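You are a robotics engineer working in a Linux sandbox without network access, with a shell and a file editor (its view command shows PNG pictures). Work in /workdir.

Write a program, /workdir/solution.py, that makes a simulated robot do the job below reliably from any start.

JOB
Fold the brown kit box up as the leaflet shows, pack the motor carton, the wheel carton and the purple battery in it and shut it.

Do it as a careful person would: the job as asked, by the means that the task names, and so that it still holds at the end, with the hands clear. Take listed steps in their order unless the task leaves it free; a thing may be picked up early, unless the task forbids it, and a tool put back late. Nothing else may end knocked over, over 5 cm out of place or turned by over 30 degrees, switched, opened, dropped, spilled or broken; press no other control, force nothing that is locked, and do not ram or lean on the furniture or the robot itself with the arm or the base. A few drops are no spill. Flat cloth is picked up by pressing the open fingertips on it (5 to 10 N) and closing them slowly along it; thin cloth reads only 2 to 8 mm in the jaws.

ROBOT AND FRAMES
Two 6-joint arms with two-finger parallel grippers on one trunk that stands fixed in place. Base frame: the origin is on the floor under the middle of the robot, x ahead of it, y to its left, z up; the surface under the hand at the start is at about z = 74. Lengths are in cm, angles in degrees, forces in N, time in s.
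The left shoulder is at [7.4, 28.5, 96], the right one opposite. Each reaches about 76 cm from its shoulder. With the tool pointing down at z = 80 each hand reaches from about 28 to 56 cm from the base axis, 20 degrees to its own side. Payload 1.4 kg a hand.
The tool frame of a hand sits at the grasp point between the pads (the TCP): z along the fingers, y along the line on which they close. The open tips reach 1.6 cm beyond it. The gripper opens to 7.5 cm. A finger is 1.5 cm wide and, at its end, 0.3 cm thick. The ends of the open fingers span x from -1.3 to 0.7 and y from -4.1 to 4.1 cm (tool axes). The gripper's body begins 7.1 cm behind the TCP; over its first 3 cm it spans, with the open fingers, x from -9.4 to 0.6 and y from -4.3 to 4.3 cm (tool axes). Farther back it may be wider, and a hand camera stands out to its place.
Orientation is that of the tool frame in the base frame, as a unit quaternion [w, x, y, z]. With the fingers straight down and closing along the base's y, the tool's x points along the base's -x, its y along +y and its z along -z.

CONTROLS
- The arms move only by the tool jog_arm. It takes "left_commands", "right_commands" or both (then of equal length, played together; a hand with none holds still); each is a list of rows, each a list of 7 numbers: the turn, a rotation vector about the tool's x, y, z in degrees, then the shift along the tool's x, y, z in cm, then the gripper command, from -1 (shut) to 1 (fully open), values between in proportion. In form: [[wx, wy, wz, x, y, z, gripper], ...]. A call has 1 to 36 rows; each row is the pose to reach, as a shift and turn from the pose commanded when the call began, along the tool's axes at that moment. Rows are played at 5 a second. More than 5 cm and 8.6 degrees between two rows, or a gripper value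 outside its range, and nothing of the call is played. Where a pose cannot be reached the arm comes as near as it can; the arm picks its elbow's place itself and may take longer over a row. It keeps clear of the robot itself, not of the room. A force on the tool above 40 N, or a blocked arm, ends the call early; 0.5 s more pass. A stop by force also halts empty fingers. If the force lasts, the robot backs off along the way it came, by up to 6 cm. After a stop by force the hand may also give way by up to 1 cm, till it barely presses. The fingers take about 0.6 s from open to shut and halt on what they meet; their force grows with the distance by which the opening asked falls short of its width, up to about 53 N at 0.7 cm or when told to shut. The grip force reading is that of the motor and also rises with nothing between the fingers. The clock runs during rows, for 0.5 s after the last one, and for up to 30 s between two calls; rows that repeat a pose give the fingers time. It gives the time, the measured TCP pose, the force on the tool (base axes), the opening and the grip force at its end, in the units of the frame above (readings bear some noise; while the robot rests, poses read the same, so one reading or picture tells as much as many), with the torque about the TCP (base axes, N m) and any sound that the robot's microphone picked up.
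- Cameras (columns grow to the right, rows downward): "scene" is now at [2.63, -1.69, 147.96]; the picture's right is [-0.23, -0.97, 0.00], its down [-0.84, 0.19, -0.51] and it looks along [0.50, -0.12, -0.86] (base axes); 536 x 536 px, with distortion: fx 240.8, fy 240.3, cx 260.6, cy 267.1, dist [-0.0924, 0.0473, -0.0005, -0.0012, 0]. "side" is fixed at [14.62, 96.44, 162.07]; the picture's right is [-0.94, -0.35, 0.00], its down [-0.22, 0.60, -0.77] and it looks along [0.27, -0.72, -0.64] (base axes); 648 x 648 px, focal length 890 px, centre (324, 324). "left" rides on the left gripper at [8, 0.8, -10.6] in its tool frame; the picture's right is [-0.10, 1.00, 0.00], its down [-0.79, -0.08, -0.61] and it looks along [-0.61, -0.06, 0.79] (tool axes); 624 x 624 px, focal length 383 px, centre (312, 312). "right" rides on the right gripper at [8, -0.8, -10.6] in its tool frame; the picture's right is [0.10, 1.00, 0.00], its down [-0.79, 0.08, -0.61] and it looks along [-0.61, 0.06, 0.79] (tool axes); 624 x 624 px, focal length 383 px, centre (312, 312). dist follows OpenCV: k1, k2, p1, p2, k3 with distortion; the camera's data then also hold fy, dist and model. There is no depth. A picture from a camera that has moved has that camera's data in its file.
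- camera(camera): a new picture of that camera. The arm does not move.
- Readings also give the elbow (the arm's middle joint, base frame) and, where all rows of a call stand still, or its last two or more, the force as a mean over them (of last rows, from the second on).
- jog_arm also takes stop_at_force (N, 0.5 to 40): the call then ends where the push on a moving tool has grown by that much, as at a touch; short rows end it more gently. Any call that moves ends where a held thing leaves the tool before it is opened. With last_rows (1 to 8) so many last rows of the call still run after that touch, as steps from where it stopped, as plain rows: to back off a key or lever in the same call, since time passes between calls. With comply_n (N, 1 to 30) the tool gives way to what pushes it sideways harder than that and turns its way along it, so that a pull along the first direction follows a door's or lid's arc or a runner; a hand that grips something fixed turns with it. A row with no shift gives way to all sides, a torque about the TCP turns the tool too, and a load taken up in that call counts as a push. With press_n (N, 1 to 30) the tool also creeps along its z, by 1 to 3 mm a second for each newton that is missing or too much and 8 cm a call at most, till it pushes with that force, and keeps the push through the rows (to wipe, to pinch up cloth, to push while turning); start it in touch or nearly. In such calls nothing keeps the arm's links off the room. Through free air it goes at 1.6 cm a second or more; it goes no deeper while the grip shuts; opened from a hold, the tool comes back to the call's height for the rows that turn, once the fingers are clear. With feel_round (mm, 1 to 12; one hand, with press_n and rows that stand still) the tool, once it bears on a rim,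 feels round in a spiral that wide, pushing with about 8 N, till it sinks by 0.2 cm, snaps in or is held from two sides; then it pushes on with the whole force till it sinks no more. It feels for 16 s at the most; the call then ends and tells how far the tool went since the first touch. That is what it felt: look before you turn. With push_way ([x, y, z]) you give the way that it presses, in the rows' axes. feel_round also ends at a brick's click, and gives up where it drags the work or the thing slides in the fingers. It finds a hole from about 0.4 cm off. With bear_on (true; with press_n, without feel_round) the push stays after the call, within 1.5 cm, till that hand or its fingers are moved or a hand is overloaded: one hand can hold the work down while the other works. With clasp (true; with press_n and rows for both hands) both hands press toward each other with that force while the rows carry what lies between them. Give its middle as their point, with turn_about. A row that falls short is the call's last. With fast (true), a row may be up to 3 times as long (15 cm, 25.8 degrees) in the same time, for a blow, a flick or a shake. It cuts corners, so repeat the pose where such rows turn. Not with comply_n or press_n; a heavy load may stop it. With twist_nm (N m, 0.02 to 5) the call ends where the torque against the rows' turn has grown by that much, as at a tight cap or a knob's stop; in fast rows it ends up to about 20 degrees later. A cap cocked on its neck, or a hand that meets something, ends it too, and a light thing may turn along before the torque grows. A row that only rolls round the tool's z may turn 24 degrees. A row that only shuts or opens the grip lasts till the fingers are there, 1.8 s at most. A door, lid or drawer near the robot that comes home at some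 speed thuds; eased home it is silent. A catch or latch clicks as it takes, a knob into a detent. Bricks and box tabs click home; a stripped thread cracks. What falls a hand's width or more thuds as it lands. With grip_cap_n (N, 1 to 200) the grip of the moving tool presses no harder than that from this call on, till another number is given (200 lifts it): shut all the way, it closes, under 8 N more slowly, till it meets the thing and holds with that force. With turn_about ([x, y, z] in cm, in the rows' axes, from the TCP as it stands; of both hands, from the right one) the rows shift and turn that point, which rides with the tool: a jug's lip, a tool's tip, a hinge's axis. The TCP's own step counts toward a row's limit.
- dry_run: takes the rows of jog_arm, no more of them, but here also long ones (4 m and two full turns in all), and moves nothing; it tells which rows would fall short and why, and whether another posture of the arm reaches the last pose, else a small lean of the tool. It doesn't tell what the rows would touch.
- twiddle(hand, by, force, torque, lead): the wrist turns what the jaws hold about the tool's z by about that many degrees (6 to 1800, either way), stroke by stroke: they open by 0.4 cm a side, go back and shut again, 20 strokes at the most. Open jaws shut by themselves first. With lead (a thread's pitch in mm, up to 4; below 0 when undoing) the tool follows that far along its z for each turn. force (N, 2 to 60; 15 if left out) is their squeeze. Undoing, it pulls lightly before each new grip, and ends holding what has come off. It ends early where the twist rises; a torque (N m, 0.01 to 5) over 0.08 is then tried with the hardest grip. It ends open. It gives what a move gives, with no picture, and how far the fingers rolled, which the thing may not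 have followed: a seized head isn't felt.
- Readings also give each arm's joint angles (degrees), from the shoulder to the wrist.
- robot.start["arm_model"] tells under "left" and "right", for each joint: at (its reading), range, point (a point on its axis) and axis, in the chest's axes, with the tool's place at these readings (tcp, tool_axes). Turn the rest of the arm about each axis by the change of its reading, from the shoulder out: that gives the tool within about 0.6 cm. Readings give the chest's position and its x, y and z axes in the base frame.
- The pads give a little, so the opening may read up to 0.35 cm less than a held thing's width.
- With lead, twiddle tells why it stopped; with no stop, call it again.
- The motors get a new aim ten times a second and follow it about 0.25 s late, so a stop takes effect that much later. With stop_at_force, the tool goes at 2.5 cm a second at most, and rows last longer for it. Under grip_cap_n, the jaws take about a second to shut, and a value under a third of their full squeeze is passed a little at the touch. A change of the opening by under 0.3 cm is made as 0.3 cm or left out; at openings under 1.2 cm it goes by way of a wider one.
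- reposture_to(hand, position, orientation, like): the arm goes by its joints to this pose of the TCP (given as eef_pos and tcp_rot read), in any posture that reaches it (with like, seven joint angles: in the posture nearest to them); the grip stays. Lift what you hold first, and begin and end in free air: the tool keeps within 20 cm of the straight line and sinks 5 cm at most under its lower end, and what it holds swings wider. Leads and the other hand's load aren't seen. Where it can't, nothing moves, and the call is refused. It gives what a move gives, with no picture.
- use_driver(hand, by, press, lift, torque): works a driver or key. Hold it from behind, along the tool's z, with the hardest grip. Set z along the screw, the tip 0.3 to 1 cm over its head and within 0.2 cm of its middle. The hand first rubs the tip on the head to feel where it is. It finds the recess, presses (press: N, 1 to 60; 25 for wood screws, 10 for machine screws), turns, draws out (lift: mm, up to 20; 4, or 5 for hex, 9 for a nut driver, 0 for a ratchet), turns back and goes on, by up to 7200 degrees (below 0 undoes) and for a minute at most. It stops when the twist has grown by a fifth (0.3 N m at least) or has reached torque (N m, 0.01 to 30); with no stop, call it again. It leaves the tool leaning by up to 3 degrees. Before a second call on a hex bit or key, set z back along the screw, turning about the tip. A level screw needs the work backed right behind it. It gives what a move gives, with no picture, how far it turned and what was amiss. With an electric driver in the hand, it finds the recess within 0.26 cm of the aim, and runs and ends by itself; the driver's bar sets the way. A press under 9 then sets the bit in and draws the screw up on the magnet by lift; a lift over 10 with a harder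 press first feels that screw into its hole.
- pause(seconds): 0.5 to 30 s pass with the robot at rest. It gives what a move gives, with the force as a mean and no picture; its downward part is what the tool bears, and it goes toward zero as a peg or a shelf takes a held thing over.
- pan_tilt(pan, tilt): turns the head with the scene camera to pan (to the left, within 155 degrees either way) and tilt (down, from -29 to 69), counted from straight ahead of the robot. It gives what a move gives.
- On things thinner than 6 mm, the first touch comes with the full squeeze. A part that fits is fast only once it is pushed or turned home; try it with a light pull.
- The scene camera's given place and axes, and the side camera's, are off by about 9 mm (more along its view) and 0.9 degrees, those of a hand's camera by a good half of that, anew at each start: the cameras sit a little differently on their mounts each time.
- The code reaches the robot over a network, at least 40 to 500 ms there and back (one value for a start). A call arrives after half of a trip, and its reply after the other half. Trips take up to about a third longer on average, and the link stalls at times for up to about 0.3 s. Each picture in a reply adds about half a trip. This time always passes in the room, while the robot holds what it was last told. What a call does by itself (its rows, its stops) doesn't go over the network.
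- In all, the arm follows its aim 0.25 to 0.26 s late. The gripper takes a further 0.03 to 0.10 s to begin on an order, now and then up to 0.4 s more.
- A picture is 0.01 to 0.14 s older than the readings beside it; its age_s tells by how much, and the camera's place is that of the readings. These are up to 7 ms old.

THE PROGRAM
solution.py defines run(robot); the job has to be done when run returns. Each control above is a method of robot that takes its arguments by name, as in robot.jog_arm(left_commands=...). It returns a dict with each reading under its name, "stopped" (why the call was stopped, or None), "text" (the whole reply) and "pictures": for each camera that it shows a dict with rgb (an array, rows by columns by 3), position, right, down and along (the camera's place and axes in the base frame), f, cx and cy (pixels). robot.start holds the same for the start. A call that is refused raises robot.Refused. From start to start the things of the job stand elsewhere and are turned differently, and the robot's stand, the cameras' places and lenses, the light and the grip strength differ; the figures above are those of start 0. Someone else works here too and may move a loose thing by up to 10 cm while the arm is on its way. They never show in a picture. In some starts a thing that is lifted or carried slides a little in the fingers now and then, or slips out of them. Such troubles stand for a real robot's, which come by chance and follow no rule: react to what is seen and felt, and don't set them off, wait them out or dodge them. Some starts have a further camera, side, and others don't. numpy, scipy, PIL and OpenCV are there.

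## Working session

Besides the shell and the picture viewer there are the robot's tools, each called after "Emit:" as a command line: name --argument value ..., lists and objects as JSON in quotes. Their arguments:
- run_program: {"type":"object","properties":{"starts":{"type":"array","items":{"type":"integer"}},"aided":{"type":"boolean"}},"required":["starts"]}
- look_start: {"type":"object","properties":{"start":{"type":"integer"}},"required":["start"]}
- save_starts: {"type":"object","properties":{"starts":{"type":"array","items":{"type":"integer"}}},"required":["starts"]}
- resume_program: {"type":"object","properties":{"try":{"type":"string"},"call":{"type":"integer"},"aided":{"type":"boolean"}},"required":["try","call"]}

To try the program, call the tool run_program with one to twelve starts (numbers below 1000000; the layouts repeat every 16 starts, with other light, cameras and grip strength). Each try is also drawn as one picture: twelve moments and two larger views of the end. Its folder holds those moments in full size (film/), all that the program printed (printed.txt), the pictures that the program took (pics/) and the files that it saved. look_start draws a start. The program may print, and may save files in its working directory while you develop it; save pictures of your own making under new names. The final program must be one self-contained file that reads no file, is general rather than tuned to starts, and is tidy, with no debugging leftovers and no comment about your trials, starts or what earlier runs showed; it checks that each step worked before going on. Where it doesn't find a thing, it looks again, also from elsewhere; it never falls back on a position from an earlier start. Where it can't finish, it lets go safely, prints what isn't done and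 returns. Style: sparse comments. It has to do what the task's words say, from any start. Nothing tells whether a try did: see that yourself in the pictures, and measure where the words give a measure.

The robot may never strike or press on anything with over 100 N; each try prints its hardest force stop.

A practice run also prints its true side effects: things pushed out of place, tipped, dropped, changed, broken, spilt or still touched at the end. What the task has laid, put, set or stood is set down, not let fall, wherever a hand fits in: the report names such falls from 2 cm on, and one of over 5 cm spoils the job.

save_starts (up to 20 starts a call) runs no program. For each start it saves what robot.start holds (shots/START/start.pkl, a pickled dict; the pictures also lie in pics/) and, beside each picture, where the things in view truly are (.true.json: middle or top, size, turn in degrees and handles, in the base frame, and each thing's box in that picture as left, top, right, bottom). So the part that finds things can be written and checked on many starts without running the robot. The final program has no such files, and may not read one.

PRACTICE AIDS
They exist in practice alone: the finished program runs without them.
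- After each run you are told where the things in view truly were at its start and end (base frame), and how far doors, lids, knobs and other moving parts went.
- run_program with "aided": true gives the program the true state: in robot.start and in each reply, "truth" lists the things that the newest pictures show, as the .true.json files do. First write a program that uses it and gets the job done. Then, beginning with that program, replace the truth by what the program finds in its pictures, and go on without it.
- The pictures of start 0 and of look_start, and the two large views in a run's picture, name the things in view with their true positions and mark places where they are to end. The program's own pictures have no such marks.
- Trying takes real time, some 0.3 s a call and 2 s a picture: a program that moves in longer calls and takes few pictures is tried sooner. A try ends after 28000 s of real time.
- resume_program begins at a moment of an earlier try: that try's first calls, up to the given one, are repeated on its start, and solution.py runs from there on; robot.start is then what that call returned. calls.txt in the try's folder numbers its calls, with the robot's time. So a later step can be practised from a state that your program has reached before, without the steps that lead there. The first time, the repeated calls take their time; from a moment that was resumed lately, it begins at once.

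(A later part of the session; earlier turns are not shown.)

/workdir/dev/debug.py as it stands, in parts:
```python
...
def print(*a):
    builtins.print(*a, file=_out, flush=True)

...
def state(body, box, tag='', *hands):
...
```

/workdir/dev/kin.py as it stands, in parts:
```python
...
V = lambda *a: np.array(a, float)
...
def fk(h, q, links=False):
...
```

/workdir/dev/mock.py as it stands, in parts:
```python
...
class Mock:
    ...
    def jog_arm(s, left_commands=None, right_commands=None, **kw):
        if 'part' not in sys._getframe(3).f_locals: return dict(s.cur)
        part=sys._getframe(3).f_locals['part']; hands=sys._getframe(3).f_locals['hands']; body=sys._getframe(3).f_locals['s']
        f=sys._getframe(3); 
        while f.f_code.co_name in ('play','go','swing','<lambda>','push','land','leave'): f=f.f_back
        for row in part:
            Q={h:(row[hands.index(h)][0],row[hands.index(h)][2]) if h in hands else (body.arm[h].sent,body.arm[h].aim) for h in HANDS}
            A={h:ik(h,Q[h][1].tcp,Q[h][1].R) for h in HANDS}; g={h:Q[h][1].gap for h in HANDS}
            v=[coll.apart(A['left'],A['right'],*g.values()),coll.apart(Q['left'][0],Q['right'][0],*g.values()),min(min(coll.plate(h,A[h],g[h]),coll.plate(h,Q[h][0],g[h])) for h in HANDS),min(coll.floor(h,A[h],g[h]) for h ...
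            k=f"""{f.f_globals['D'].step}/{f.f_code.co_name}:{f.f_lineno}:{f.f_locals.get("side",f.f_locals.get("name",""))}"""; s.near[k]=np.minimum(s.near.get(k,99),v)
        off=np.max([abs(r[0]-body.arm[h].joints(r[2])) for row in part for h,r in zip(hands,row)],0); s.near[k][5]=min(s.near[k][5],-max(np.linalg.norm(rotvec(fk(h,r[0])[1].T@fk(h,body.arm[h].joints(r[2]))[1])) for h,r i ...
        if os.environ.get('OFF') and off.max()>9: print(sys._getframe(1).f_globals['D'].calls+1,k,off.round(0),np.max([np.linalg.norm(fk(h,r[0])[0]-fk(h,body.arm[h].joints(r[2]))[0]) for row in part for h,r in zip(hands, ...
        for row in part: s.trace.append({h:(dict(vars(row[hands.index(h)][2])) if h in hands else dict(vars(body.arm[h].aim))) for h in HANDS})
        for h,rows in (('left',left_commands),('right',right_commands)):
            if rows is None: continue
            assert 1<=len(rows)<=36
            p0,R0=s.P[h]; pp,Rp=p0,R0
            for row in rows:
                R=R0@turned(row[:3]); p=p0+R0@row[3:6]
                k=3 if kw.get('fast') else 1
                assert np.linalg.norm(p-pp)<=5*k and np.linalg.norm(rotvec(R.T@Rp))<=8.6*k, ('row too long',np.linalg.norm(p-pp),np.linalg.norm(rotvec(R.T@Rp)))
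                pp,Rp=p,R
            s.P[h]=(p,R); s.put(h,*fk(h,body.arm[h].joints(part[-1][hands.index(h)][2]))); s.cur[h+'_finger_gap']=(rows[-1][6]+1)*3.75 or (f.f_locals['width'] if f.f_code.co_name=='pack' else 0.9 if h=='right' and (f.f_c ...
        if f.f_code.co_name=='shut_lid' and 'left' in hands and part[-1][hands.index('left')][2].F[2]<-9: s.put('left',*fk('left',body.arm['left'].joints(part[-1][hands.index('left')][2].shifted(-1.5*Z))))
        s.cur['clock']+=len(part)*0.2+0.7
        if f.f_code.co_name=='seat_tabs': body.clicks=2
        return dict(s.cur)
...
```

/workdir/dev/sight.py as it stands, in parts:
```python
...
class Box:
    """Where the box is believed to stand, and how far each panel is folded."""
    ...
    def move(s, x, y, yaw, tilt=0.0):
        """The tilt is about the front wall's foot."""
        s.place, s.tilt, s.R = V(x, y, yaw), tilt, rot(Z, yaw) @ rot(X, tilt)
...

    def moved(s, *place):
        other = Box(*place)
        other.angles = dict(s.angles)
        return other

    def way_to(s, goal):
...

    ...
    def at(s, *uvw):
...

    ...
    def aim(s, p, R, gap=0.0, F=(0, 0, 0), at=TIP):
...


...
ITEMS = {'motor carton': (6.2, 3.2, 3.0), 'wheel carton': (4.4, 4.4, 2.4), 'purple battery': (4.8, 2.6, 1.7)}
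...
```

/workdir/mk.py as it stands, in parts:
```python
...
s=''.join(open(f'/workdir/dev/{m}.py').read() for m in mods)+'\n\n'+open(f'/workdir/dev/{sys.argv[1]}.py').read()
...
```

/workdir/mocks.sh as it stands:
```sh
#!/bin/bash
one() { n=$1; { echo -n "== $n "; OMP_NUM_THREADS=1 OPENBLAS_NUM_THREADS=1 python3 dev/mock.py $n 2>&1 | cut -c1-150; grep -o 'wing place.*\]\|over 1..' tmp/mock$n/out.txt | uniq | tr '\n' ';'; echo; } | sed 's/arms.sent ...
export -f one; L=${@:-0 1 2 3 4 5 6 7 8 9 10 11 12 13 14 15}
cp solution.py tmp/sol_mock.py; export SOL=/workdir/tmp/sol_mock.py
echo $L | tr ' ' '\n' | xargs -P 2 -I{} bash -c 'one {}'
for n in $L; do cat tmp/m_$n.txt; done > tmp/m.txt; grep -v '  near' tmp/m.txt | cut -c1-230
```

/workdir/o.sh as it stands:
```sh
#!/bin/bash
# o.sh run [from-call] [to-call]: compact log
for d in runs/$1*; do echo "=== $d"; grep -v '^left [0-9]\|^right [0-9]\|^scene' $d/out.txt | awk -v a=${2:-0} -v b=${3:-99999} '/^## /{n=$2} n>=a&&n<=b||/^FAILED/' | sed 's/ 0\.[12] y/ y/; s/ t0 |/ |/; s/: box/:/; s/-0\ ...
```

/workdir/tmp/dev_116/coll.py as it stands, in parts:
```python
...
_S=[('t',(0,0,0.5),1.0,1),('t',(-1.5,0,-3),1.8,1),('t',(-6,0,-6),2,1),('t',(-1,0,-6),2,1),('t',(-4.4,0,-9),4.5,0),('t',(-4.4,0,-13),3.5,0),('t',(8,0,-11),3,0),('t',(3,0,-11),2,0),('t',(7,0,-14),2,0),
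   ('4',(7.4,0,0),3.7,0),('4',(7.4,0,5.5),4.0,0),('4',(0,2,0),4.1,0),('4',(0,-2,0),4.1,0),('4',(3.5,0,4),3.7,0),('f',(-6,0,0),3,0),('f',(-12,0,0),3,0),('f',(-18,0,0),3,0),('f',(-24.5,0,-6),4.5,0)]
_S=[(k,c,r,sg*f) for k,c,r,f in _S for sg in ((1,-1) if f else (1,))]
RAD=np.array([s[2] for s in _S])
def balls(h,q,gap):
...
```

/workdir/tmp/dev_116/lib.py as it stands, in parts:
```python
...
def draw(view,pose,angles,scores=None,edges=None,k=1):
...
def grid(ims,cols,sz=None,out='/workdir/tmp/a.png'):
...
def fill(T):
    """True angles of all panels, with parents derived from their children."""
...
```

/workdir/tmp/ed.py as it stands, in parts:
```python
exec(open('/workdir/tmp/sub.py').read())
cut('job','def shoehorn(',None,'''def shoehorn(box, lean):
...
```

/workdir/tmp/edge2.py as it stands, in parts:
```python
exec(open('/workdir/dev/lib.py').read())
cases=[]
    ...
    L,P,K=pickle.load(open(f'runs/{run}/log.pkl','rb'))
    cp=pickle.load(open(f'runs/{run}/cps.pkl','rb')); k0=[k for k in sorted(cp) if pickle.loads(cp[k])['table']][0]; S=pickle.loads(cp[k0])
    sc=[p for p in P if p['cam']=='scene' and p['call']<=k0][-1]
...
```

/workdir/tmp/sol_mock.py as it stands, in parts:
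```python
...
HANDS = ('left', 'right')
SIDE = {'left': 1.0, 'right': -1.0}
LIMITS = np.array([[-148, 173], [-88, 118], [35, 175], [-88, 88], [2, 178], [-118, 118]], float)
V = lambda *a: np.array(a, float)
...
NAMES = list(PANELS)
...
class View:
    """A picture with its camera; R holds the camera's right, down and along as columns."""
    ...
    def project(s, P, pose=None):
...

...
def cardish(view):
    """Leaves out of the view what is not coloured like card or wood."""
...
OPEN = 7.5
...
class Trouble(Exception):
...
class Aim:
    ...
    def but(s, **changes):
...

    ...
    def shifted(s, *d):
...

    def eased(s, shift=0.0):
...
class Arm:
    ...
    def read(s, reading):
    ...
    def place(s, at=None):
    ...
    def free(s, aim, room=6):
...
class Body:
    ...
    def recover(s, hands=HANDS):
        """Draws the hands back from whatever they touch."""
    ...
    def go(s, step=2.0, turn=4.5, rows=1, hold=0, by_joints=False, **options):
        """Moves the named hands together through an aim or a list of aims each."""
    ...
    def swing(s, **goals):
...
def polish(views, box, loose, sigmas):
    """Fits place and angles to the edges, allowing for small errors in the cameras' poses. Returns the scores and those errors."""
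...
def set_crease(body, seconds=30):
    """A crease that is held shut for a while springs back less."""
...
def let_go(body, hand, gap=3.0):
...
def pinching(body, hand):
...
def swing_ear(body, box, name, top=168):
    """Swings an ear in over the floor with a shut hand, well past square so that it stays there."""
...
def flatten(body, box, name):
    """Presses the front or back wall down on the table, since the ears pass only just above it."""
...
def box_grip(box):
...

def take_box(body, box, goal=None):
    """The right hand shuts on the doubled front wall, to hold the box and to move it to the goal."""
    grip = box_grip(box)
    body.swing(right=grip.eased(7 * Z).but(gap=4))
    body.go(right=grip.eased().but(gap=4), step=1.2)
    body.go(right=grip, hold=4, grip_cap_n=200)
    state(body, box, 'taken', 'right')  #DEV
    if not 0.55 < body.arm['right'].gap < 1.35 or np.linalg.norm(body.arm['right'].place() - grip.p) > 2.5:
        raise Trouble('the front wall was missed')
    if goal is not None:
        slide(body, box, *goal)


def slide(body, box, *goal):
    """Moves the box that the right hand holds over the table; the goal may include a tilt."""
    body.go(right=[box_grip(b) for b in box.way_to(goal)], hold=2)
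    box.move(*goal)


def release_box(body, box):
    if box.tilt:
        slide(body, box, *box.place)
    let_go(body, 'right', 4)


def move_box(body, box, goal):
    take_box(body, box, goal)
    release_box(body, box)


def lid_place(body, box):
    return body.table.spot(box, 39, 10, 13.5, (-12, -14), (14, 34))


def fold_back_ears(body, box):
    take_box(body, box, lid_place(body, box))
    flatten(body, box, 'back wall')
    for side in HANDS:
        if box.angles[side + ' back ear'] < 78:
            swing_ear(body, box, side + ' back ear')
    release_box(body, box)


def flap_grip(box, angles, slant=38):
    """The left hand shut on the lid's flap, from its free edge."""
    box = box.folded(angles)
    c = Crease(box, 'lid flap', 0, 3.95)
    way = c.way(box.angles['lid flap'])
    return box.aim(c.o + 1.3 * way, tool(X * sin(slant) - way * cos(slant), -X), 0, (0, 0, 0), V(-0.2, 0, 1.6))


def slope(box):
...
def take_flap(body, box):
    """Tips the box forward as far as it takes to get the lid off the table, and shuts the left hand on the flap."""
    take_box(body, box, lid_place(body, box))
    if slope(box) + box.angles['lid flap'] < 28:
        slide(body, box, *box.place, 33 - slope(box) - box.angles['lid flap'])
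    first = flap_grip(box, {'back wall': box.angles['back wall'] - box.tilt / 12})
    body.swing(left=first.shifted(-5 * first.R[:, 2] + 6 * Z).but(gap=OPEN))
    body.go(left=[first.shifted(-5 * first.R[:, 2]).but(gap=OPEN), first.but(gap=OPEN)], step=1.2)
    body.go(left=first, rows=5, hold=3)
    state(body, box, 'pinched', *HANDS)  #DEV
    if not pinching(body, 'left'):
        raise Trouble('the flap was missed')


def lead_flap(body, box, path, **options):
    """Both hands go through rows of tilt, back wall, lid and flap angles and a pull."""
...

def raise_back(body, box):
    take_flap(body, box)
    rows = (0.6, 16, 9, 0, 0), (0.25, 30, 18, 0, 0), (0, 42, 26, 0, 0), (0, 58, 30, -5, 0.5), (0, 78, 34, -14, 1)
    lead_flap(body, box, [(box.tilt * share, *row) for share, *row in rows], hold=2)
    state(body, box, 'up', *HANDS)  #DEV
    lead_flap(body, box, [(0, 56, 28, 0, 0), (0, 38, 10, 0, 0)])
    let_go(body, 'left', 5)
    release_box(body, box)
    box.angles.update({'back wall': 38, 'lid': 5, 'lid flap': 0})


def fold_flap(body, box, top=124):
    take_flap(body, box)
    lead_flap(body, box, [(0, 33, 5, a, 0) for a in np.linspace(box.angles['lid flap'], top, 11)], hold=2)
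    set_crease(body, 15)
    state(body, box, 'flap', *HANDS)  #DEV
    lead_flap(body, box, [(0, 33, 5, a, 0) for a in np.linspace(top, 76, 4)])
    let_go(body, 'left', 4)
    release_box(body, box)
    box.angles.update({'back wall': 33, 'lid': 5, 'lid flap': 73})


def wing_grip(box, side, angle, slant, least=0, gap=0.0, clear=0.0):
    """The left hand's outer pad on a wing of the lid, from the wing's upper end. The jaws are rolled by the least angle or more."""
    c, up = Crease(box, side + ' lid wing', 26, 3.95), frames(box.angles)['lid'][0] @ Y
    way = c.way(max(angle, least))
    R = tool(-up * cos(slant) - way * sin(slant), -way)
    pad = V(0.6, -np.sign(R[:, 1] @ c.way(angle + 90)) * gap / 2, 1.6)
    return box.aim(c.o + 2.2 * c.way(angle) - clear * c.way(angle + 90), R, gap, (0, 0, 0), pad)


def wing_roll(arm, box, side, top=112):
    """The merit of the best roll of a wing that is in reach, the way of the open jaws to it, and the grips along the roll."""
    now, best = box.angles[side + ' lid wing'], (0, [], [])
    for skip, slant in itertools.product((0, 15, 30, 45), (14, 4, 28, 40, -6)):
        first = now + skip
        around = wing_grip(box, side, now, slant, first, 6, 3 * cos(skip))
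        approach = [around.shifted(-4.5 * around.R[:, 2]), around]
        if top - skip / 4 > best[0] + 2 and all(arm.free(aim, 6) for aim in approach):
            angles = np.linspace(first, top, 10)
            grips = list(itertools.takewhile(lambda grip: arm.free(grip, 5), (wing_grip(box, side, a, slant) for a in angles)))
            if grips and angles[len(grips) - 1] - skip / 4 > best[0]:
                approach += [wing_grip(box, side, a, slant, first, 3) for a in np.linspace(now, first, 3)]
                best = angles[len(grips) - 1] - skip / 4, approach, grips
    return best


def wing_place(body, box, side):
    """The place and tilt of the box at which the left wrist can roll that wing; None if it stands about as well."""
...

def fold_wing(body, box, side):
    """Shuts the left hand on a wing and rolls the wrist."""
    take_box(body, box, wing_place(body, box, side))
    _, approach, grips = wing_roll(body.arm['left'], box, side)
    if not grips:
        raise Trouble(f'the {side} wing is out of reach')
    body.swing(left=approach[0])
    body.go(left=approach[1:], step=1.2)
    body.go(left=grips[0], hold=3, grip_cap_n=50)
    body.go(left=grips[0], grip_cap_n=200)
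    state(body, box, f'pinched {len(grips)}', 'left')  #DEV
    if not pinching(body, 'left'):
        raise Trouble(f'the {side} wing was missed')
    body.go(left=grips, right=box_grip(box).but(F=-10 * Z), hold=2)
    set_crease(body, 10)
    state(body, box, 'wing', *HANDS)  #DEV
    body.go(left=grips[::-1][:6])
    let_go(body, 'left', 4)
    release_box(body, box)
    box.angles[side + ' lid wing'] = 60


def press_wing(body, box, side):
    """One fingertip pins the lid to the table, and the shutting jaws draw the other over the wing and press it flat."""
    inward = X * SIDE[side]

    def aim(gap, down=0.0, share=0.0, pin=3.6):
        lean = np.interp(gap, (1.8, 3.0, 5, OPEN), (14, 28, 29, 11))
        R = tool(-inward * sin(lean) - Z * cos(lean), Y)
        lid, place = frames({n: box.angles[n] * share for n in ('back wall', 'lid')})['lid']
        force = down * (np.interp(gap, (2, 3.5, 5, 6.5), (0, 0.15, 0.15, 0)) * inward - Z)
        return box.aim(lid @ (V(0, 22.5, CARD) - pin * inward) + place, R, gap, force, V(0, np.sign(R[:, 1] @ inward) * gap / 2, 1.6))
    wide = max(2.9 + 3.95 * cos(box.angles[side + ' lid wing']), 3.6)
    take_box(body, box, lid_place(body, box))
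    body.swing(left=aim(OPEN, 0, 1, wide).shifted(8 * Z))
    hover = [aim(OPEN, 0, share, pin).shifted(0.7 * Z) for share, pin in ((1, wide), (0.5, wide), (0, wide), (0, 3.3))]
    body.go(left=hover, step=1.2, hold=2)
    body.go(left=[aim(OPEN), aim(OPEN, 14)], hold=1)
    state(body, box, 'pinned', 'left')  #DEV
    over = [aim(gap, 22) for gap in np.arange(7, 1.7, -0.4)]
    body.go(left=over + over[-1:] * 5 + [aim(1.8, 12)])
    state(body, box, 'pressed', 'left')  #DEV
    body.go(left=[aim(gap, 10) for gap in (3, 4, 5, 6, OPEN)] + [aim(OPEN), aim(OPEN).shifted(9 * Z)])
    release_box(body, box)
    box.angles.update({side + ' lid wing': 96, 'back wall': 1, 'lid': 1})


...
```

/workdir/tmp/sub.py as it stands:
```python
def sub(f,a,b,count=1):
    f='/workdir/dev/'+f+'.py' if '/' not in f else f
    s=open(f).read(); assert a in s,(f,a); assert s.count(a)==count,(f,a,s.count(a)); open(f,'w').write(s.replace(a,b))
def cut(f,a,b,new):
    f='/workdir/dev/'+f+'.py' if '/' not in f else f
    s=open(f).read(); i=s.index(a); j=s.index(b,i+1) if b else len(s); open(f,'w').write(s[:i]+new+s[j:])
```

View /workdir/runs/124_start9/film.png

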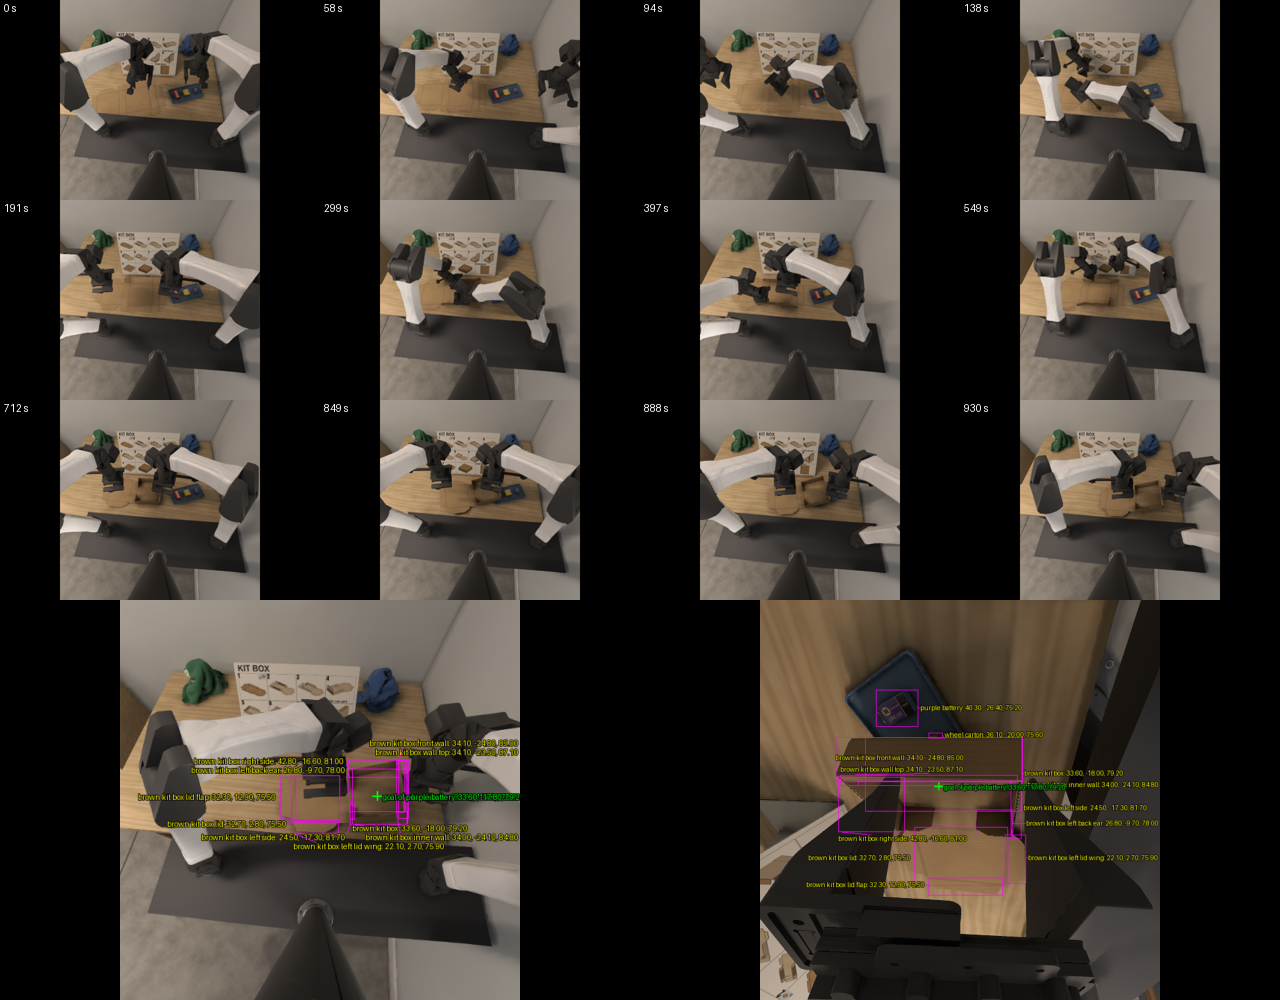

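```bash
cd /workdir && cat > tmp/cb.py <<'E'
import pickle,numpy as np,sys,glob,re
sys.path.insert(0,'dev')
import coll
from kin import *
np.set_printoptions(suppress=True,precision=1,linewidth=200)
for d in sorted(glob.glob('runs/[01]*')):
    try: txt=open(d+'/out.txt').read(); L=pickle.load(open(d+'/log.pkl','rb'))[0]
    except Exception as e: continue
    R={c:r for c,k,r in L}
    for c,h in re.findall(r"!! (\d+) (left|right) .*meet the robot's body",txt):
        c=int(c)
        if c not in R: continue
        r=R[c]; q=np.delete(r[h+'_joint angles'],2); g=r[h+'_finger_gap']
        a=coll.balls(h,q,g)[:-2]; dd=np.maximum(np.maximum(a-(16,45,89.3),V(-20,-45,83)-a),0); dd=np.linalg.norm(dd,axis=1)-coll.RAD[:-2]
        p,Rr,links=fk(h,q,True)
        print(d,c,h,q,'tcp',p,'z',Rr[:,2],'w',links[3],[(round(float(dd[i]),1),coll._S[i][:2],a[i]) for i in np.argsort(dd)[:1]], 'minx',[(coll._S[i][:2],a[i]) for i in np.argsort(a[:,0]-coll.RAD[:-2])[:1]])
E
python3 tmp/cb.py | sed 's/array//g'
```

```text
runs/021_start3 32 right [ 59.1  36.3 114.4  -1.6  72.1 -27.9] tcp [25.8  9.2 76.4] z [-0.   0.6 -0.8] w [25.8  3.2 92.5] [(3.9, ('t', (-6, 0, -6)), ([21.9, 10.5, 84.7]))] minx [(('f', (-12, 0, 0)), ([ 20.9,  -5.1, 109.3]))]
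runs/043_start11 75 left [-15.5   2.1 157.5 -12.1  85.9  -2.2] tcp [31.6 36.  78.9] z [ 0.5  0.1 -0.8] w [26.3 35.6 95.3] [(0.2, ('t', (8, 0, -11)), ([19.2, 33.7, 83.8]))] minx [(('f', (-12, 0, 0)), ([ 18.5,  33.5, 112.8]))]
runs/047_start11 59 left [ 26.6  10.  154.8  10.6  91.2 -55.3] tcp [24.1 25.4 75.9] z [ 0.1 -0.  -1. ] w [23.3 21.3 92.6] [(2.8, ('t', (-1, 0, -6)), ([20.6, 24. , 81.6]))] minx [(('f', (-12, 0, 0)), ([ 20. ,  23. , 111.5]))]
runs/066_start11 46 right [ 40.8  17.6 147.6  -7.5  65.2 -47.9] tcp [24.9 -8.4 75.8] z [-0.   0.5 -0.8] w [ 24.8 -13.8  92.2] [(4.1, ('t', (-6, 0, -6)), ([22.1, -6.8, 84. ]))] minx [(('4', (0, 2, 0)), ([ 21.4, -14.1,  99. ]))]
runs/066_start11 53 right [ 40.8  17.8 147.4  -7.4  64.9 -46.9] tcp [24.8 -8.3 75.8] z [-0.   0.5 -0.8] w [ 24.9 -13.7  92.1] [(4.1, ('t', (-6, 0, -6)), ([22.1, -6.7, 84.1]))] minx [(('4', (0, 2, 0)), ([ 21.4, -14. ,  99. ]))]
runs/066_start11 71 right [ 40.9  17.  147.2  -7.3  64.4 -47.2] tcp [24.9 -7.9 76.2] z [-0.   0.6 -0.8] w [ 24.9 -13.6  92.5] [(4.2, ('t', (-6, 0, -6)), ([22.2, -6.5, 84.5]))] minx [(('f', (-12, 0, 0)), ([ 20.3, -17.6, 110.9]))]
runs/105_start8 77 right [ 69.5  42.2 100.4  12.4  90.6 -22.8] tcp [23.8 12.3 76.3] z [ 0.2  0.4 -0.9] w [20.9  9.8 93. ] [(1.6, ('t', (-4.4, 0, -9)), ([22.1, 12.8, 86.1]))] minx [(('4', (0, 2, 0)), ([17.9,  7.6, 99.7]))]
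runs/105_start8 78 right [ 69.3  42.2 100.3  11.9  91.6 -23.2] tcp [24.4 12.4 76.4] z [ 0.2  0.4 -0.9] w [21.1  9.9 93.1] [(1.9, ('t', (-4.4, 0, -9)), ([22.4, 12.9, 86.2]))] minx [(('4', (0, 2, 0)), ([18.1,  7.6, 99.8]))]
runs/105_start8 126 right [ 69.7  34.1  95.8  27.9  92.4 -19.9] tcp [23.6 11.1 83. ] z [ 0.2  0.3 -0.9] w [20.7  9.6 99.9] [(2.4, ('t', (-4.4, 0, -9)), ([22. , 12.2, 92.8]))] minx [(('f', (-12, 0, 0)), ([ 16.5,  -1.6, 114.4]))]
runs/110_start3 286 left [ 98.4  -3.2 121.5  63.4 130.2 -20.1] tcp [14.8  8.2 97. ] z [ 0.6 -0.1 -0.8] w [  2.4   5.5 108.6] [(4.9, ('t', (0, 0, 0.5)), ([13.5,  9.4, 95.2]))] minx [(('4', (0, -2, 0)), ([  0.4,   5.6, 116. ]))]
runs/110_start3 287 left [ 98.6  -3.2 121.6  62.8 131.5 -18.9] tcp [14.9  8.  97.2] z [ 0.7 -0.1 -0.7] w [  2.3   5.5 108.6] [(4.5, ('t', (0, 0, 0.5)), ([13.1,  9.4, 94.8]))] minx [(('4', (0, -2, 0)), ([  0.3,   5.6, 116. ]))]
runs/123_start8 82 right [ 67.3  37.7 109.1   8.4  89.3 -26.5] tcp [24.3  9.1 76.2] z [ 0.2  0.4 -0.9] w [21.3  6.6 93. ] [(2.0, ('t', (-4.4, 0, -9)), ([22.5,  9.6, 86. ]))] minx [(('4', (0, 2, 0)), ([18.3,  4.5, 99.7]))]
runs/123_start8 83 right [ 67.1  37.6 109.    7.9  90.1 -26.9] tcp [24.8  9.2 76.4] z [ 0.2  0.4 -0.9] w [21.5  6.7 93.1] [(2.3, ('t', (-4.4, 0, -9)), ([22.8,  9.7, 86.2]))] minx [(('4', (0, 2, 0)), ([18.4,  4.5, 99.8]))]
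runs/123_start8 101 right [ 67.1  37.2 109.9   8.1  89.1 -26.6] tcp [24.2  8.8 76.2] z [ 0.1  0.4 -0.9] w [21.3  6.3 93. ] [(2.0, ('t', (-4.4, 0, -9)), ([22.5,  9.3, 86.1]))] minx [(('4', (0, 2, 0)), ([18.3,  4.2, 99.7]))]
runs/123_start8 102 right [ 67.   37.1 109.9   7.6  90.1 -27. ] tcp [24.7  8.8 76.4] z [ 0.2  0.4 -0.9] w [21.4  6.3 93.1] [(2.2, ('t', (-4.4, 0, -9)), ([22.7,  9.3, 86.2]))] minx [(('4', (0, 2, 0)), ([18.3,  4.2, 99.8]))]
runs/124_start9 369 left [ 22.2 -59.6 141.7  70.2  88.8 -98.8] tcp [20.9 28.2 97.6] z [ 0.4 -0.2 -0.9] w [ 11.7  27.7 112.1] [(6.1, ('t', (0, 0, 0.5)), ([18.9, 29.5, 95.8]))] minx [(('f', (-12, 0, 0)), ([ -2.5,  33.5, 117. ]))]
runs/124_start9 385 left [ 64.2 -61.1 144.8  66.6 116.3 -82.8] tcp [21.5 23.9 99.4] z [ 0.6 -0.2 -0.8] w [  8.7  24.4 111. ] [(8.2, ('t', (0, 0, 0.5)), ([20.4, 25.9, 97.4]))] minx [(('f', (-12, 0, 0)), ([  1.9,  38.4, 116.1]))]
runs/124_start9 400 left [ 68.5 -61.8 145.5  66.3 117.8 -80.7] tcp [21.1 23.2 99.4] z [ 0.6 -0.2 -0.8] w [  8.2  24.3 110.7] [(8.0, ('t', (0, 0, 0.5)), ([20.1, 25.2, 97.3]))] minx [(('f', (-12, 0, 0)), ([  2.5,  38.8, 115.8]))]
```

```bash
cd /workdir && cat > tmp/p1.py <<'E'
exec(open('/workdir/tmp/sub.py').read())
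sub('kin','[-88, 118]','[-56, 118]')
cut('job','def take_box(body','def lid_place','''def slide(body, box, *goal):
    """Moves the box that the right hand holds over the table; the goal may include a tilt."""
    path = [box_grip(b) for b in box.way_to(goal)]
    box.move(*goal)
    body.go(right=path, hold=2)


@contextlib.contextmanager
def holding(body, box, goal=None):
    """The right hand shuts on the doubled front wall and moves the box to the goal. Whatever happens then, it sets the box down again."""
    grip = box_grip(box)
    body.swing(right=grip.eased(7 * Z).but(gap=4))
    body.go(right=grip.eased().but(gap=4), step=1.2)
    body.go(right=grip, hold=4, grip_cap_n=200)
    state(body, box, 'taken', 'right')  #DEV
    if not 0.55 < body.arm['right'].gap < 1.35 or np.linalg.norm(body.arm['right'].place() - grip.p) > 2.5:
        raise Trouble('the front wall was missed')
    try:
        if goal is not None:
            slide(body, box, *goal)
        yield
    except Trouble:
        body.recover(['left'])
        body.arm['right'].aim = body.arm['right'].aim.but(gap=0)
        raise
    finally:
        if box.tilt:
            slide(body, box, *box.place)
        let_go(body, 'right', 4)


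def move_box(body, box, goal):
    with holding(body, box, goal):
        pass


''')
cut('job','def fold_back_ears','def flap_grip','''def fold_back_ears(body, box):
    with holding(body, box, lid_place(body, box)):
        flatten(body, box, 'back wall')
        for side in HANDS:
            if box.angles[side + ' back ear'] < 78:
                swing_ear(body, box, side + ' back ear')


''')
sub('job','''    take_box(body, box, lid_place(body, box))
    if slope(box) + box''','''    if slope(box) + box''')
cut('job','def raise_back','def wing_grip','''def raise_back(body, box):
    with holding(body, box, lid_place(body, box)):
        take_flap(body, box)
        rows = (0.6, 16, 9, 0, 0), (0.25, 30, 18, 0, 0), (0, 42, 26, 0, 0), (0, 58, 30, -5, 0.5), (0, 78, 34, -14, 1)
        lead_flap(body, box, [(box.tilt * share, *row) for share, *row in rows], hold=2)
        state(body, box, 'up', *HANDS)  #DEV
        lead_flap(body, box, [(0, 56, 28, 0, 0), (0, 38, 10, 0, 0)])
        let_go(body, 'left', 5)
    box.angles.update({'back wall': 36, 'lid': 4, 'lid flap': 0})


def fold_flap(body, box, top=124):
    with holding(body, box, lid_place(body, box)):
        take_flap(body, box)
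        lead_flap(body, box, [(0, 33, 5, a, 0) for a in np.linspace(box.angles['lid flap'], top, 11)], hold=2)
        set_crease(body, 15)
        state(body, box, 'flap', *HANDS)  #DEV
        lead_flap(body, box, [(0, 33, 5, a, 0) for a in np.linspace(top, 76, 4)])
        let_go(body, 'left', 4)
    box.angles.update({'back wall': 35, 'lid': 4, 'lid flap': 73})


''')
cut('job','def fold_wing','def press_wing','''def fold_wing(body, box, side):
    """Shuts the left hand on a wing and rolls the wrist."""
    with holding(body, box, wing_place(body, box, side)):
        _, approach, grips = wing_roll(body.arm['left'], box, side)
        if not grips:
            raise Trouble(f'the {side} wing is out of reach')
        body.swing(left=approach[0])
        body.go(left=approach[1:], step=1.2)
        body.go(left=grips[0], hold=3, grip_cap_n=50)
        body.go(left=grips[0], grip_cap_n=200)
        state(body, box, f'pinched {len(grips)}', 'left')  #DEV
        if not pinching(body, 'left'):
            raise Trouble(f'the {side} wing was missed')
        body.go(left=grips, right=box_grip(box).but(F=-10 * Z), hold=2)
        set_crease(body, 10)
        state(body, box, 'wing', *HANDS)  #DEV
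        body.go(left=grips[::-1][:6])
        let_go(body, 'left', 4)
    box.angles[side + ' lid wing'] = 56


''')
cut('job',"    take_box(body, box, lid_place(body, box))\n    body.swing(left=aim(OPEN, 0, 1","    box.angles.update({side + ' lid wing': 96",'''    with holding(body, box, lid_place(body, box)):
        body.swing(left=aim(OPEN, 0, 1, wide).shifted(8 * Z))
        hover = [aim(OPEN, 0, share, pin).shifted(0.7 * Z) for share, pin in ((1, wide), (0.5, wide), (0, wide), (0, 3.3))]
        body.go(left=hover, step=1.2, hold=2)
        body.go(left=[aim(OPEN), aim(OPEN, 14)], hold=1)
        state(body, box, 'pinned', 'left')  #DEV
        over = [aim(gap, 22) for gap in np.arange(7, 1.7, -0.4)]
        body.go(left=over + over[-1:] * 5 + [aim(1.8, 12)])
        state(body, box, 'pressed', 'left')  #DEV
        body.go(left=[aim(gap, 10) for gap in (3, 4, 5, 6, OPEN)] + [aim(OPEN), aim(OPEN).shifted(9 * Z)])
''')
sub('job','''    now, best = box.angles[side + ' lid wing'], (0, [], [])
''','''    now, best, room = box.angles[side + ' lid wing'], (0, [], []), 3 + 3 * box.tries[f'fold wing {side}']
''')
sub('job',"all(arm.free(aim, 6) for aim in approach)","all(arm.free(aim, room) for aim in approach)")
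sub('sight','''        other.angles = dict(s.angles)
''','''        other.angles, other.tries, other.shoves = dict(s.angles), s.tries, s.shoves
''')
sub('mock',"f.f_code.co_name=='take_box'","f.f_code.co_name=='holding'")
E
python3 tmp/p1.py; ./mk.py e54; ./mocks.sh 9 8 4 13; ./mk.py e54 124_start9 364
```

```text
== 9 mock ok 830
over 150;over 154;wing place left [36.  6.  9. 10. 95.  0.];wing place right [ 36.   6.  18.   0. 110.  95.];
== 8 mock ok 845
over 150;over 154;wing place left [38.  6.  0. 10. 96.  0.];wing place right [ 35.   6.  18.   0. 106.   0.];
== 4 mock ok 807
over 150;over 154;wing place left [39.  6.  0. 10. 97.  0.];wing place right [ 39.   6.  18.   0. 108.   0.];
== 13 mock ok 823
over 150;over 154;wing place left [38.  6.  0. 10. 97.  0.];wing place right [ 38.   6.  18.   0. 108.   0.];
resume 124_start9 364
```

Emit:
resume_program --try "124_start9" --call 364 --aided true

```text
start 9: the program ran to its end; ended at 1204 s after 181 calls; force stops 0; side effects: none; picture: runs/125_start9/film.png
truly, at the start (base frame, cm): brown kit box middle [32.0, 17.7, 74.1], turned 15.0 degrees; motor carton middle [36.7, -10.0, 75.9], turned 21.0 degrees; brown kit box inside top [31.9, 17.9, 74.3], turned 15.0 degrees; wheel carton middle [39.2, -17.1, 75.6], turned 21.0 degrees; purple battery middle [41.8, -24.1, 75.2], turned 16.0 degrees; blue parts tray middle [39.2, -17.1, 74.6], turned 19.0 degrees; brown kit box front wall middle [34.8, 7.0, 74.1], turned to -0.0 degrees (shut 90.0, open 0.0); brown kit box wall top middle [35.5, 4.4, 74.1], turned to -0.0 degrees (shut 90.0, open 0.0); brown kit box left side middle [20.8, 14.7, 74.1], turned to 0.0 degrees (shut 90.0, open 0.0); brown kit box left front ear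 middle [23.7, 3.9, 74.1], turned to -0.0 degrees (shut 90.0, open 0.0); brown kit box inner wall middle [36.2, 1.8, 74.1], turned to 0.0 degrees (shut 90.0, open 0.0); brown kit box right side middle [43.1, 20.7, 74.1], turned to 0.0 degrees (shut 90.0, open 0.0); brown kit box right front ear middle [46.0, 9.8, 74.1], turned to -0.0 degrees (shut 90.0, open 0.0); brown kit box back wall middle [29.1, 28.4, 74.1], turned to -0.0 degrees (shut 90.0, open 0.0); brown kit box left back ear middle [18.0, 25.4, 74.1], turned to 0.0 degrees (shut 90.0, open 0.0); brown kit box right back ear middle [40.3, 31.3, 74.1], turned to 0.0 degrees (shut 90.0, open 0.0)
truly, at the end (base frame, cm): brown kit box middle [38.2, 8.7, 74.1], turned -3.0 degrees; motor carton middle [41.6, 8.7, 75.8], turned 87.0 degrees; wheel carton middle [34.5, 11.1, 75.5], turned 87.0 degrees; purple battery middle [34.3, 5.0, 75.1], turned 87.0 degrees; brown kit box wall top middle [37.8, 0.3, 79.0], turned to 83.0 degrees (shut 90.0, open 0.0); brown kit box left front ear middle [31.6, 0.6, 76.6], turned to 89.6 degrees (shut 90.0, open 0.0); brown kit box front wall middle [37.8, 0.0, 76.6], turned to 89.4 degrees (shut 90.0, open 0.0); brown kit box lid flap middle [37.8, 1.1, 77.0], turned to 86.9 degrees (shut 90.0, open 0.0); brown kit box inner wall middle [37.8, 0.7, 76.7], turned to 96.0 degrees (shut 90.0, open 0.0); brown kit box left back ear middle [32.1, 17.3, 76.5], turned to 89.4 degrees (shut 90.0, open 0.0); brown kit box back wall middle [38.6, 17.4, 76.6], turned to 87.4 degrees (shut 90.0, open 0.0); brown kit box lid middle [38.2, 9.4, 78.9], turned to 92.7 degrees (shut 90.0, open 0.0); brown kit box left lid wing middle [29.6, 9.4, 77.1], turned to 93.8 degrees (shut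 90.0, open 0.0); brown kit box left side middle [29.0, 9.1, 76.6], turned to 90.0 degrees (shut 90.0, open 0.0); blue parts tray middle [39.0, -17.7, 74.6], turned 21.0 degrees; brown kit box right back ear middle [45.0, 16.7, 76.6], turned to 89.4 degrees (shut 90.0, open 0.0)
truly, parts that move: brown kit box front wall turns from 90 (shut) to 0 (open) degrees: -0 at the start, -0 to 90.4 on the way, 89.4 at the end; brown kit box wall top turns from 90 (shut) to 0 (open) degrees: -0 at the start, -0 to 83.4 on the way, 83 at the end; brown kit box left side turns from 90 (shut) to 0 (open) degrees: 0 at the start, 0 to 90.2 on the way, 90 at the end; brown kit box left front ear turns from 90 (shut) to 0 (open) degrees: -0 at the start, -0 to 89.8 on the way, 89.6 at the end; brown kit box inner wall turns from 90 (shut) to 0 (open) degrees: 0 at the start, 0 to 99.4 on the way, 96 at the end; brown kit box right side turns from 90 (shut) to 0 (open) degrees: 0 at the start, 0 to 90 on the way, 89.7 at the end; brown kit box right front ear turns from 90 (shut) to 0 (open) degrees: -0 at the start, -0 to 89.6 on the way, 89.6 at the end; brown kit box back wall turns from 90 (shut) to 0 (open) degrees: -0 at the start, -0.1 to 90.6 on the way, 87.4 at the end
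```

```bash
cd /workdir && ./o.sh 125_start9 | grep -v 'seen\|landed\|again\|taken\|pinned' | cut -c1-200 | sed 's/LBE 9[0-9] //; s/RBE 9[0-9] *//' | head -70
```

```text
=== runs/125_start9
## 364 fold wing left
wing place left [39.  6.  0. 13. 97.  0.]
[372 781s] pinched 10: -0.2 0.5 y1 t13 | BW 38 LLW 43 | l -10.5,21.4,11.8 e -0.3,-0.3,0 F 5,-0,-6 g 0.2/60
[374 797s] wing: 0.2 0.4 y-1 t13 | BW 36 LID 3 LLW 112 | l -8.0,21.5,12.1 e -0.1,0.2,0 F 0,-0,0 g 0.2/60 | r 1.1,-7.9,1.3 e 0.1,0.4,0.1 F -1,-3,-7 g 0.8/60
[386 817s] look: 0.1 0.3 y0 | BW 34 LLW 66 
## 386 fold wing right
wing place right [ 39.   6.  18.   2. 107.   0.]
[394 840s] pinched 10: 0.3 -0.2 -0.1 y-1 | BW 37 | l 10.9,23.0,10.1 e 0,0.2,-0.2 F 0,-1,0 g 0.2/60
[396 858s] wing: 0.1 -0.2 0 y0 t1 | BW 36 RLW 111 | l 8.0,21.8,11.6 e 0.1,0.2,-0.3 F -0,-0,1 g 0.2/60 | r 1.1,-8.5,1.5 e 0.1,-0.2,0.3 F 1,-0,-13 g 0.8/60
[408 879s] look: 0.3 -0.2 y-1 | BW 35 LLW 66 RLW 52
## 408 press wing left
[416 906s] pressed: 0.3 -0.4 y0 | LLW 170 RLW 52 | l -4.0,22.5,0.3 e -0.4,0,0 F 0,0,-13 g 1.8/0
[426 922s] look: 0.3 -0.4 y0 | LLW 94 RLW 52
## 426 press wing right
[433 946s] pressed: 0 0.3 y-1 | LLW 94 RLW 171 | l 3.9,22.5,0.3 e 0.3,0,0 F 0,0,-13 g 1.8/0
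[443 963s] look: 0 0.3 y-1 | LLW 94 RLW 95
## 443 raise back
[450 987s] pinched: -0.4 -0.3 y-0 t30 | LLW 94 RLW 95 | l 0,30.8,-0.8 e 0,-0.3,0 F -1,1,0 g 0.2/60 | r 0.1,-8.8,0.8 e -0.9,-0.5,-0.4 F -1,0,2 g 0.8/60
[451 992s] up: 0 -0.3 y-1 | BW 91 LID 17 FLAP -9 LLW 94 RLW 95 | l 0.6,3.3,21.9 e 0.6,-0.1,0.6 F -1,-1,2 g 0.2/60 | r 0.4,-8.8,0.7 e -0.6,-0.5,-0.5 F 0,-0,-2 g 0.8/60
[462 1011s] look: -0.1 -0.1 y-0 | BW 34 LID 4 LLW 94 RLW 95
## 462 fold flap
[468 1032s] pinched: 0 0.1 y-1 | BW 36 LID 3 LLW 94 RLW 95 | l 0,26.5,13.8 e 0,0,0 F 1,-0,-0 g 0.2/60 | r 0.9,-8.4,1.3 e -0.1,-0.1,0.1 F -0,-0,-2 g 0.8/60
[470 1055s] flap: 0 0 y0 | BW 32 LID 6 FLAP 124 LLW 94 RLW 95 | l -0.1,24.4,13.0 e -0.1,0.1,-0.2 F -1,-0,-1 g 0.2/60 | r 0.9,-8.4,1.3 e -0.1,-0.1,0.1 F -0,-0,-3 g 0.8/60
[481 1073s] look: 0 0.1 y-1 | BW 34 LID 3 FLAP 74 LLW 94 RLW 95
## 481 pack motor carton
[485 1084s] gripped 3.2: 0.1 0.2 y-1 | BW 34 LID 3 FLAP 74 LLW 94 RLW 95 | r -1.6,-20.2,1.2 e -0.3,-0.3,-0.4 F -0,-0,3 g 3.1/28
[488 1094s] set: 0.1 0.2 y-1 | BW 34 FLAP 74 LLW 94 | r 3.4,0.4,1.3 e -0.4,-0.4,-0.1 F 1,1,-3 g 3.1/28
[497 1102s] look: 0.1 0.2 y-1 | BW 34 LID 3 FLAP 74 LLW 94 RLW 95
## 497 pack wheel carton
[501 1114s] gripped 4.4: 0.1 0.2 y-1 | BW 34 LID 3 FLAP 74 LLW 94 RLW 95 | r 1.3,-27.0,1.1 e -0.3,-0.1,-0.5 F -1,-0,3 g 4.3/28
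[504 1123s] set: 0.1 0.2 y-1 | BW 34 FLAP 74 LLW 94 | r -3.8,2.7,1.4 e -0.4,-0.5,-0.1 F 0,1,-3 g 4.3/27
[512 1132s] look: 0.1 0.2 y-1 | BW 34 LID 3 FLAP 74 LLW 94 RLW 95
## 512 pack purple battery
[516 1143s] gripped 2.6: 0.1 0.2 y-1 | BW 34 LID 3 FLAP 74 LLW 94 RLW 95 | r 3.9,-33.9,1.2 e -0.3,-0.1,-0.4 F -1,-0,3 g 2.5/26
[519 1152s] set: 0.1 0.2 y-1 | BW 34 FLAP 74 LLW 94 | r -3.9,-3.3,1.4 e -0.5,-0.5,-0.1 F 1,1,-3 g 2.5/26
[527 1160s] look: 0.1 0.2 y-1 | BW 34 LID 3 FLAP 74 LLW 94 RLW 95
## 527 shut lid
[533 1185s] down: 0.1 0.2 y-1 | BW 91 LID 61 FLAP 74 LLW 94 RLW 95 | l -0.8,2.7,8.7 e -0.8,-0.6,-0.1 F 1,-3,-5 g 0/43 | r 1.2,-8.8,3.8 e 0.2,0.1,-0.4 F -1,-0,2 g 2.0/0
[534 1187s] lean 35 4: 0.4 -0.1 y-1 | BW 91 LID 62 FLAP 78 LLW 94 RLW 95 | l -0.4,2.3,8.6 e -0.4,-0.6,0.4 F 2,-5,-8 g 0/43 | r 1.3,-9.3,3.4 e 0.3,-0.4,-0.8 F -2,-1,5 g 2.0/0
[535 1188s] lean 27 7: 0.4 -0.2 y-1 | BW 91 LID 69 FLAP 93 LLW 94 RLW 95 | l -0.3,1.9,7.9 e -0.3,-0.7,0.5 F 1,-4,-9 g 0/43 | r 0.9,-9.6,3.3 e -0.1,-0.7,-0.9 F -1,2,0 g 2.0/0
[536 1190s] lean 19 10: 0.4 -0.2 y-1 | BW 87 LID 87 FLAP 98 LLW 94 | l -0.4,2.0,6.2 e -0.4,-0.4,-0.8 F -1,-1,-6 g 0/43 | r 0.7,-9.5,3.4 e -0.3,-0.6,-0.8 F -0,1,0 g 1.7/0
[537 1193s] pressed: 0.2 -0.5 y-3 | BW 88 LID 94 FLAP 86 LLW 94 | l -0.7,1.8,5.4 e -0.7,-0.3,-0.1 F 2,-1,-16 g 0/43 | r 0.5,-10.0,6.7 e 0.3,-0.2,0.1 F -0,1,-1 g 1.8/0
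[545 1203s] look: 0.3 -0.5 y-3 | BW 87 LID 93 FLAP 87 LBE 89 LLW 94 RBE 89 RLW 95
```

```bash
cd /workdir && cat > tmp/mkset.py <<'E'
# builds tmp/set/*.pkl : one look each, with the true state
exec(open('/workdir/dev/lib.py').read())
os.makedirs('/workdir/tmp/set',exist_ok=True)
for d in sum([sorted(glob.glob(f'/workdir/runs/{r}*')) for r in sys.argv[1:]],[]):
    L,P,K=pickle.load(open(d+'/log.pkl','rb')); name=os.path.basename(d).replace('start','s'); prev=None; n=0
    cp=pickle.load(open(d+'/cps.pkl','rb'))
    starts=sorted(int(l.split()[1]) for l in open(d+'/out.txt') if l.startswith('##'))
    for k in K:
        T=k['truth']
        if 'brown kit box' not in T: continue
        b,A=fill(T); b.move(*(b.place+k['gauge']),b.tilt)
        S=pickle.loads(cp[max(c for c in starts if c<k['call'])])
        out=dict(kind=k['kind'],step=k['step'],call=k['call'],pics=[dict(P[i],blind=np.packbits(P[i]['blind'])) for i in k['pics']],pred=k['box'],before=S['box'],place=V(*b.place,b.tilt),angles=A,
                 items={m:T[m] for m in ITEMS if m in T},known=k['items'],gauge=k['gauge'],run=name,table=S['table'])
        pickle.dump(out,open(f"/workdir/tmp/set/{'b' if k['kind']=='box' else 'i'}_{name}_{k['call']:03d}.pkl",'wb')); n+=1
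    print(name,n)
E
python3 tmp/mkset.py 116 118 119 121 122 123 124 125; ls tmp/set | wc -l; du -sh tmp/set
cat >> dev/lib.py <<'E'
def case(f):
    k=pickle.load(open(f if '/' in f else glob.glob(f'/workdir/tmp/set/*{f}*')[0],'rb')); views=[]
    for p in k['pics']:
        v=View(p['pic']); v.p,v.R=p['pose']; v=cardish(v); v.cam=p['cam']; v.arm=None if v.cam=='scene' else v.cam
        v.blind=np.unpackbits(p['blind']).reshape(624,624)>0 if len(p['blind'])>1 else np.zeros(v.free.shape,bool)
        v.free*=~v.blind; views.append(v)
        v.stroke,v.tolerances,v.error=(4,(6,3),(0.15,0.3)) if v.arm else (2.5,(2,1),(0.3,0.3))
    k['views']=views
    for key in ('pred','before'):
        b=Box(0,0,0); vars(b).update(k[key]); k[key]=b
    t=k['true']=k['pred'].moved(*k['place']); t.angles.update(k['angles'])
    return k
SHORT = {n: ''.join(w[0] for w in n.split()).upper() for n in NAMES}; SHORT.update({'lid': 'LID', 'lid flap': 'FLAP'})
E
cat > tmp/show.py <<'E'
exec(open('/workdir/dev/lib.py').read())
ims=[]
for f in sys.argv[1:]:
    k=case(f); b=k['true']; sc,poses=polish(k['views'],b,[],(6,4,3,2,1.5,1))
    print(k['step'],{SHORT[n]:round(a) for n,a in k['angles'].items() if abs(a)>2})
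    for v,p in zip(k['views'],poses):
        im=draw(v,p,b.angles) if os.environ.get('DOT') else v.rgb[...,::-1]
        if not v.arm: c=v.project(b.at(0,7,0)).astype(int); im=im[max(c[1]-90,0):c[1]+90,max(c[0]-90,0):c[0]+90]
        ims.append(cv2.resize(im,(624,624),interpolation=cv2.INTER_CUBIC))
grid(ims,5 if len(ims)>5 else 3,400 if len(ims)>5 else 624)
E
ls tmp/set | grep 123_s15 | tr '\n' ' '; python3 tmp/show.py 123_s15_239 123_s15_362 123_s15_435 123_s15_500
```

```text
116_s11 31
116_s5 10
116_s9 11
118_s11 12
119_s11 19
121_s11 10
93
444M	tmp/setTraceback (most recent call last):
  File "/workdir/tmp/mkset.py", line 12, in <module>
    S=pickle.loads(cp[max(c for c in starts if c<k['call'])])
                      ~~~^^^^^^^^^^^^^^^^^^^^^^^^^^^^^^^^^^
ValueError: max() iterable argument is empty
Traceback (most recent call last):
  File "/workdir/tmp/show.py", line 4, in <module>
    k=case(f); b=k['true']; sc,poses=polish(k['views'],b,[],(6,4,3,2,1.5,1))
  File "<string>", line 42, in case
IndexError: list index out of range
```

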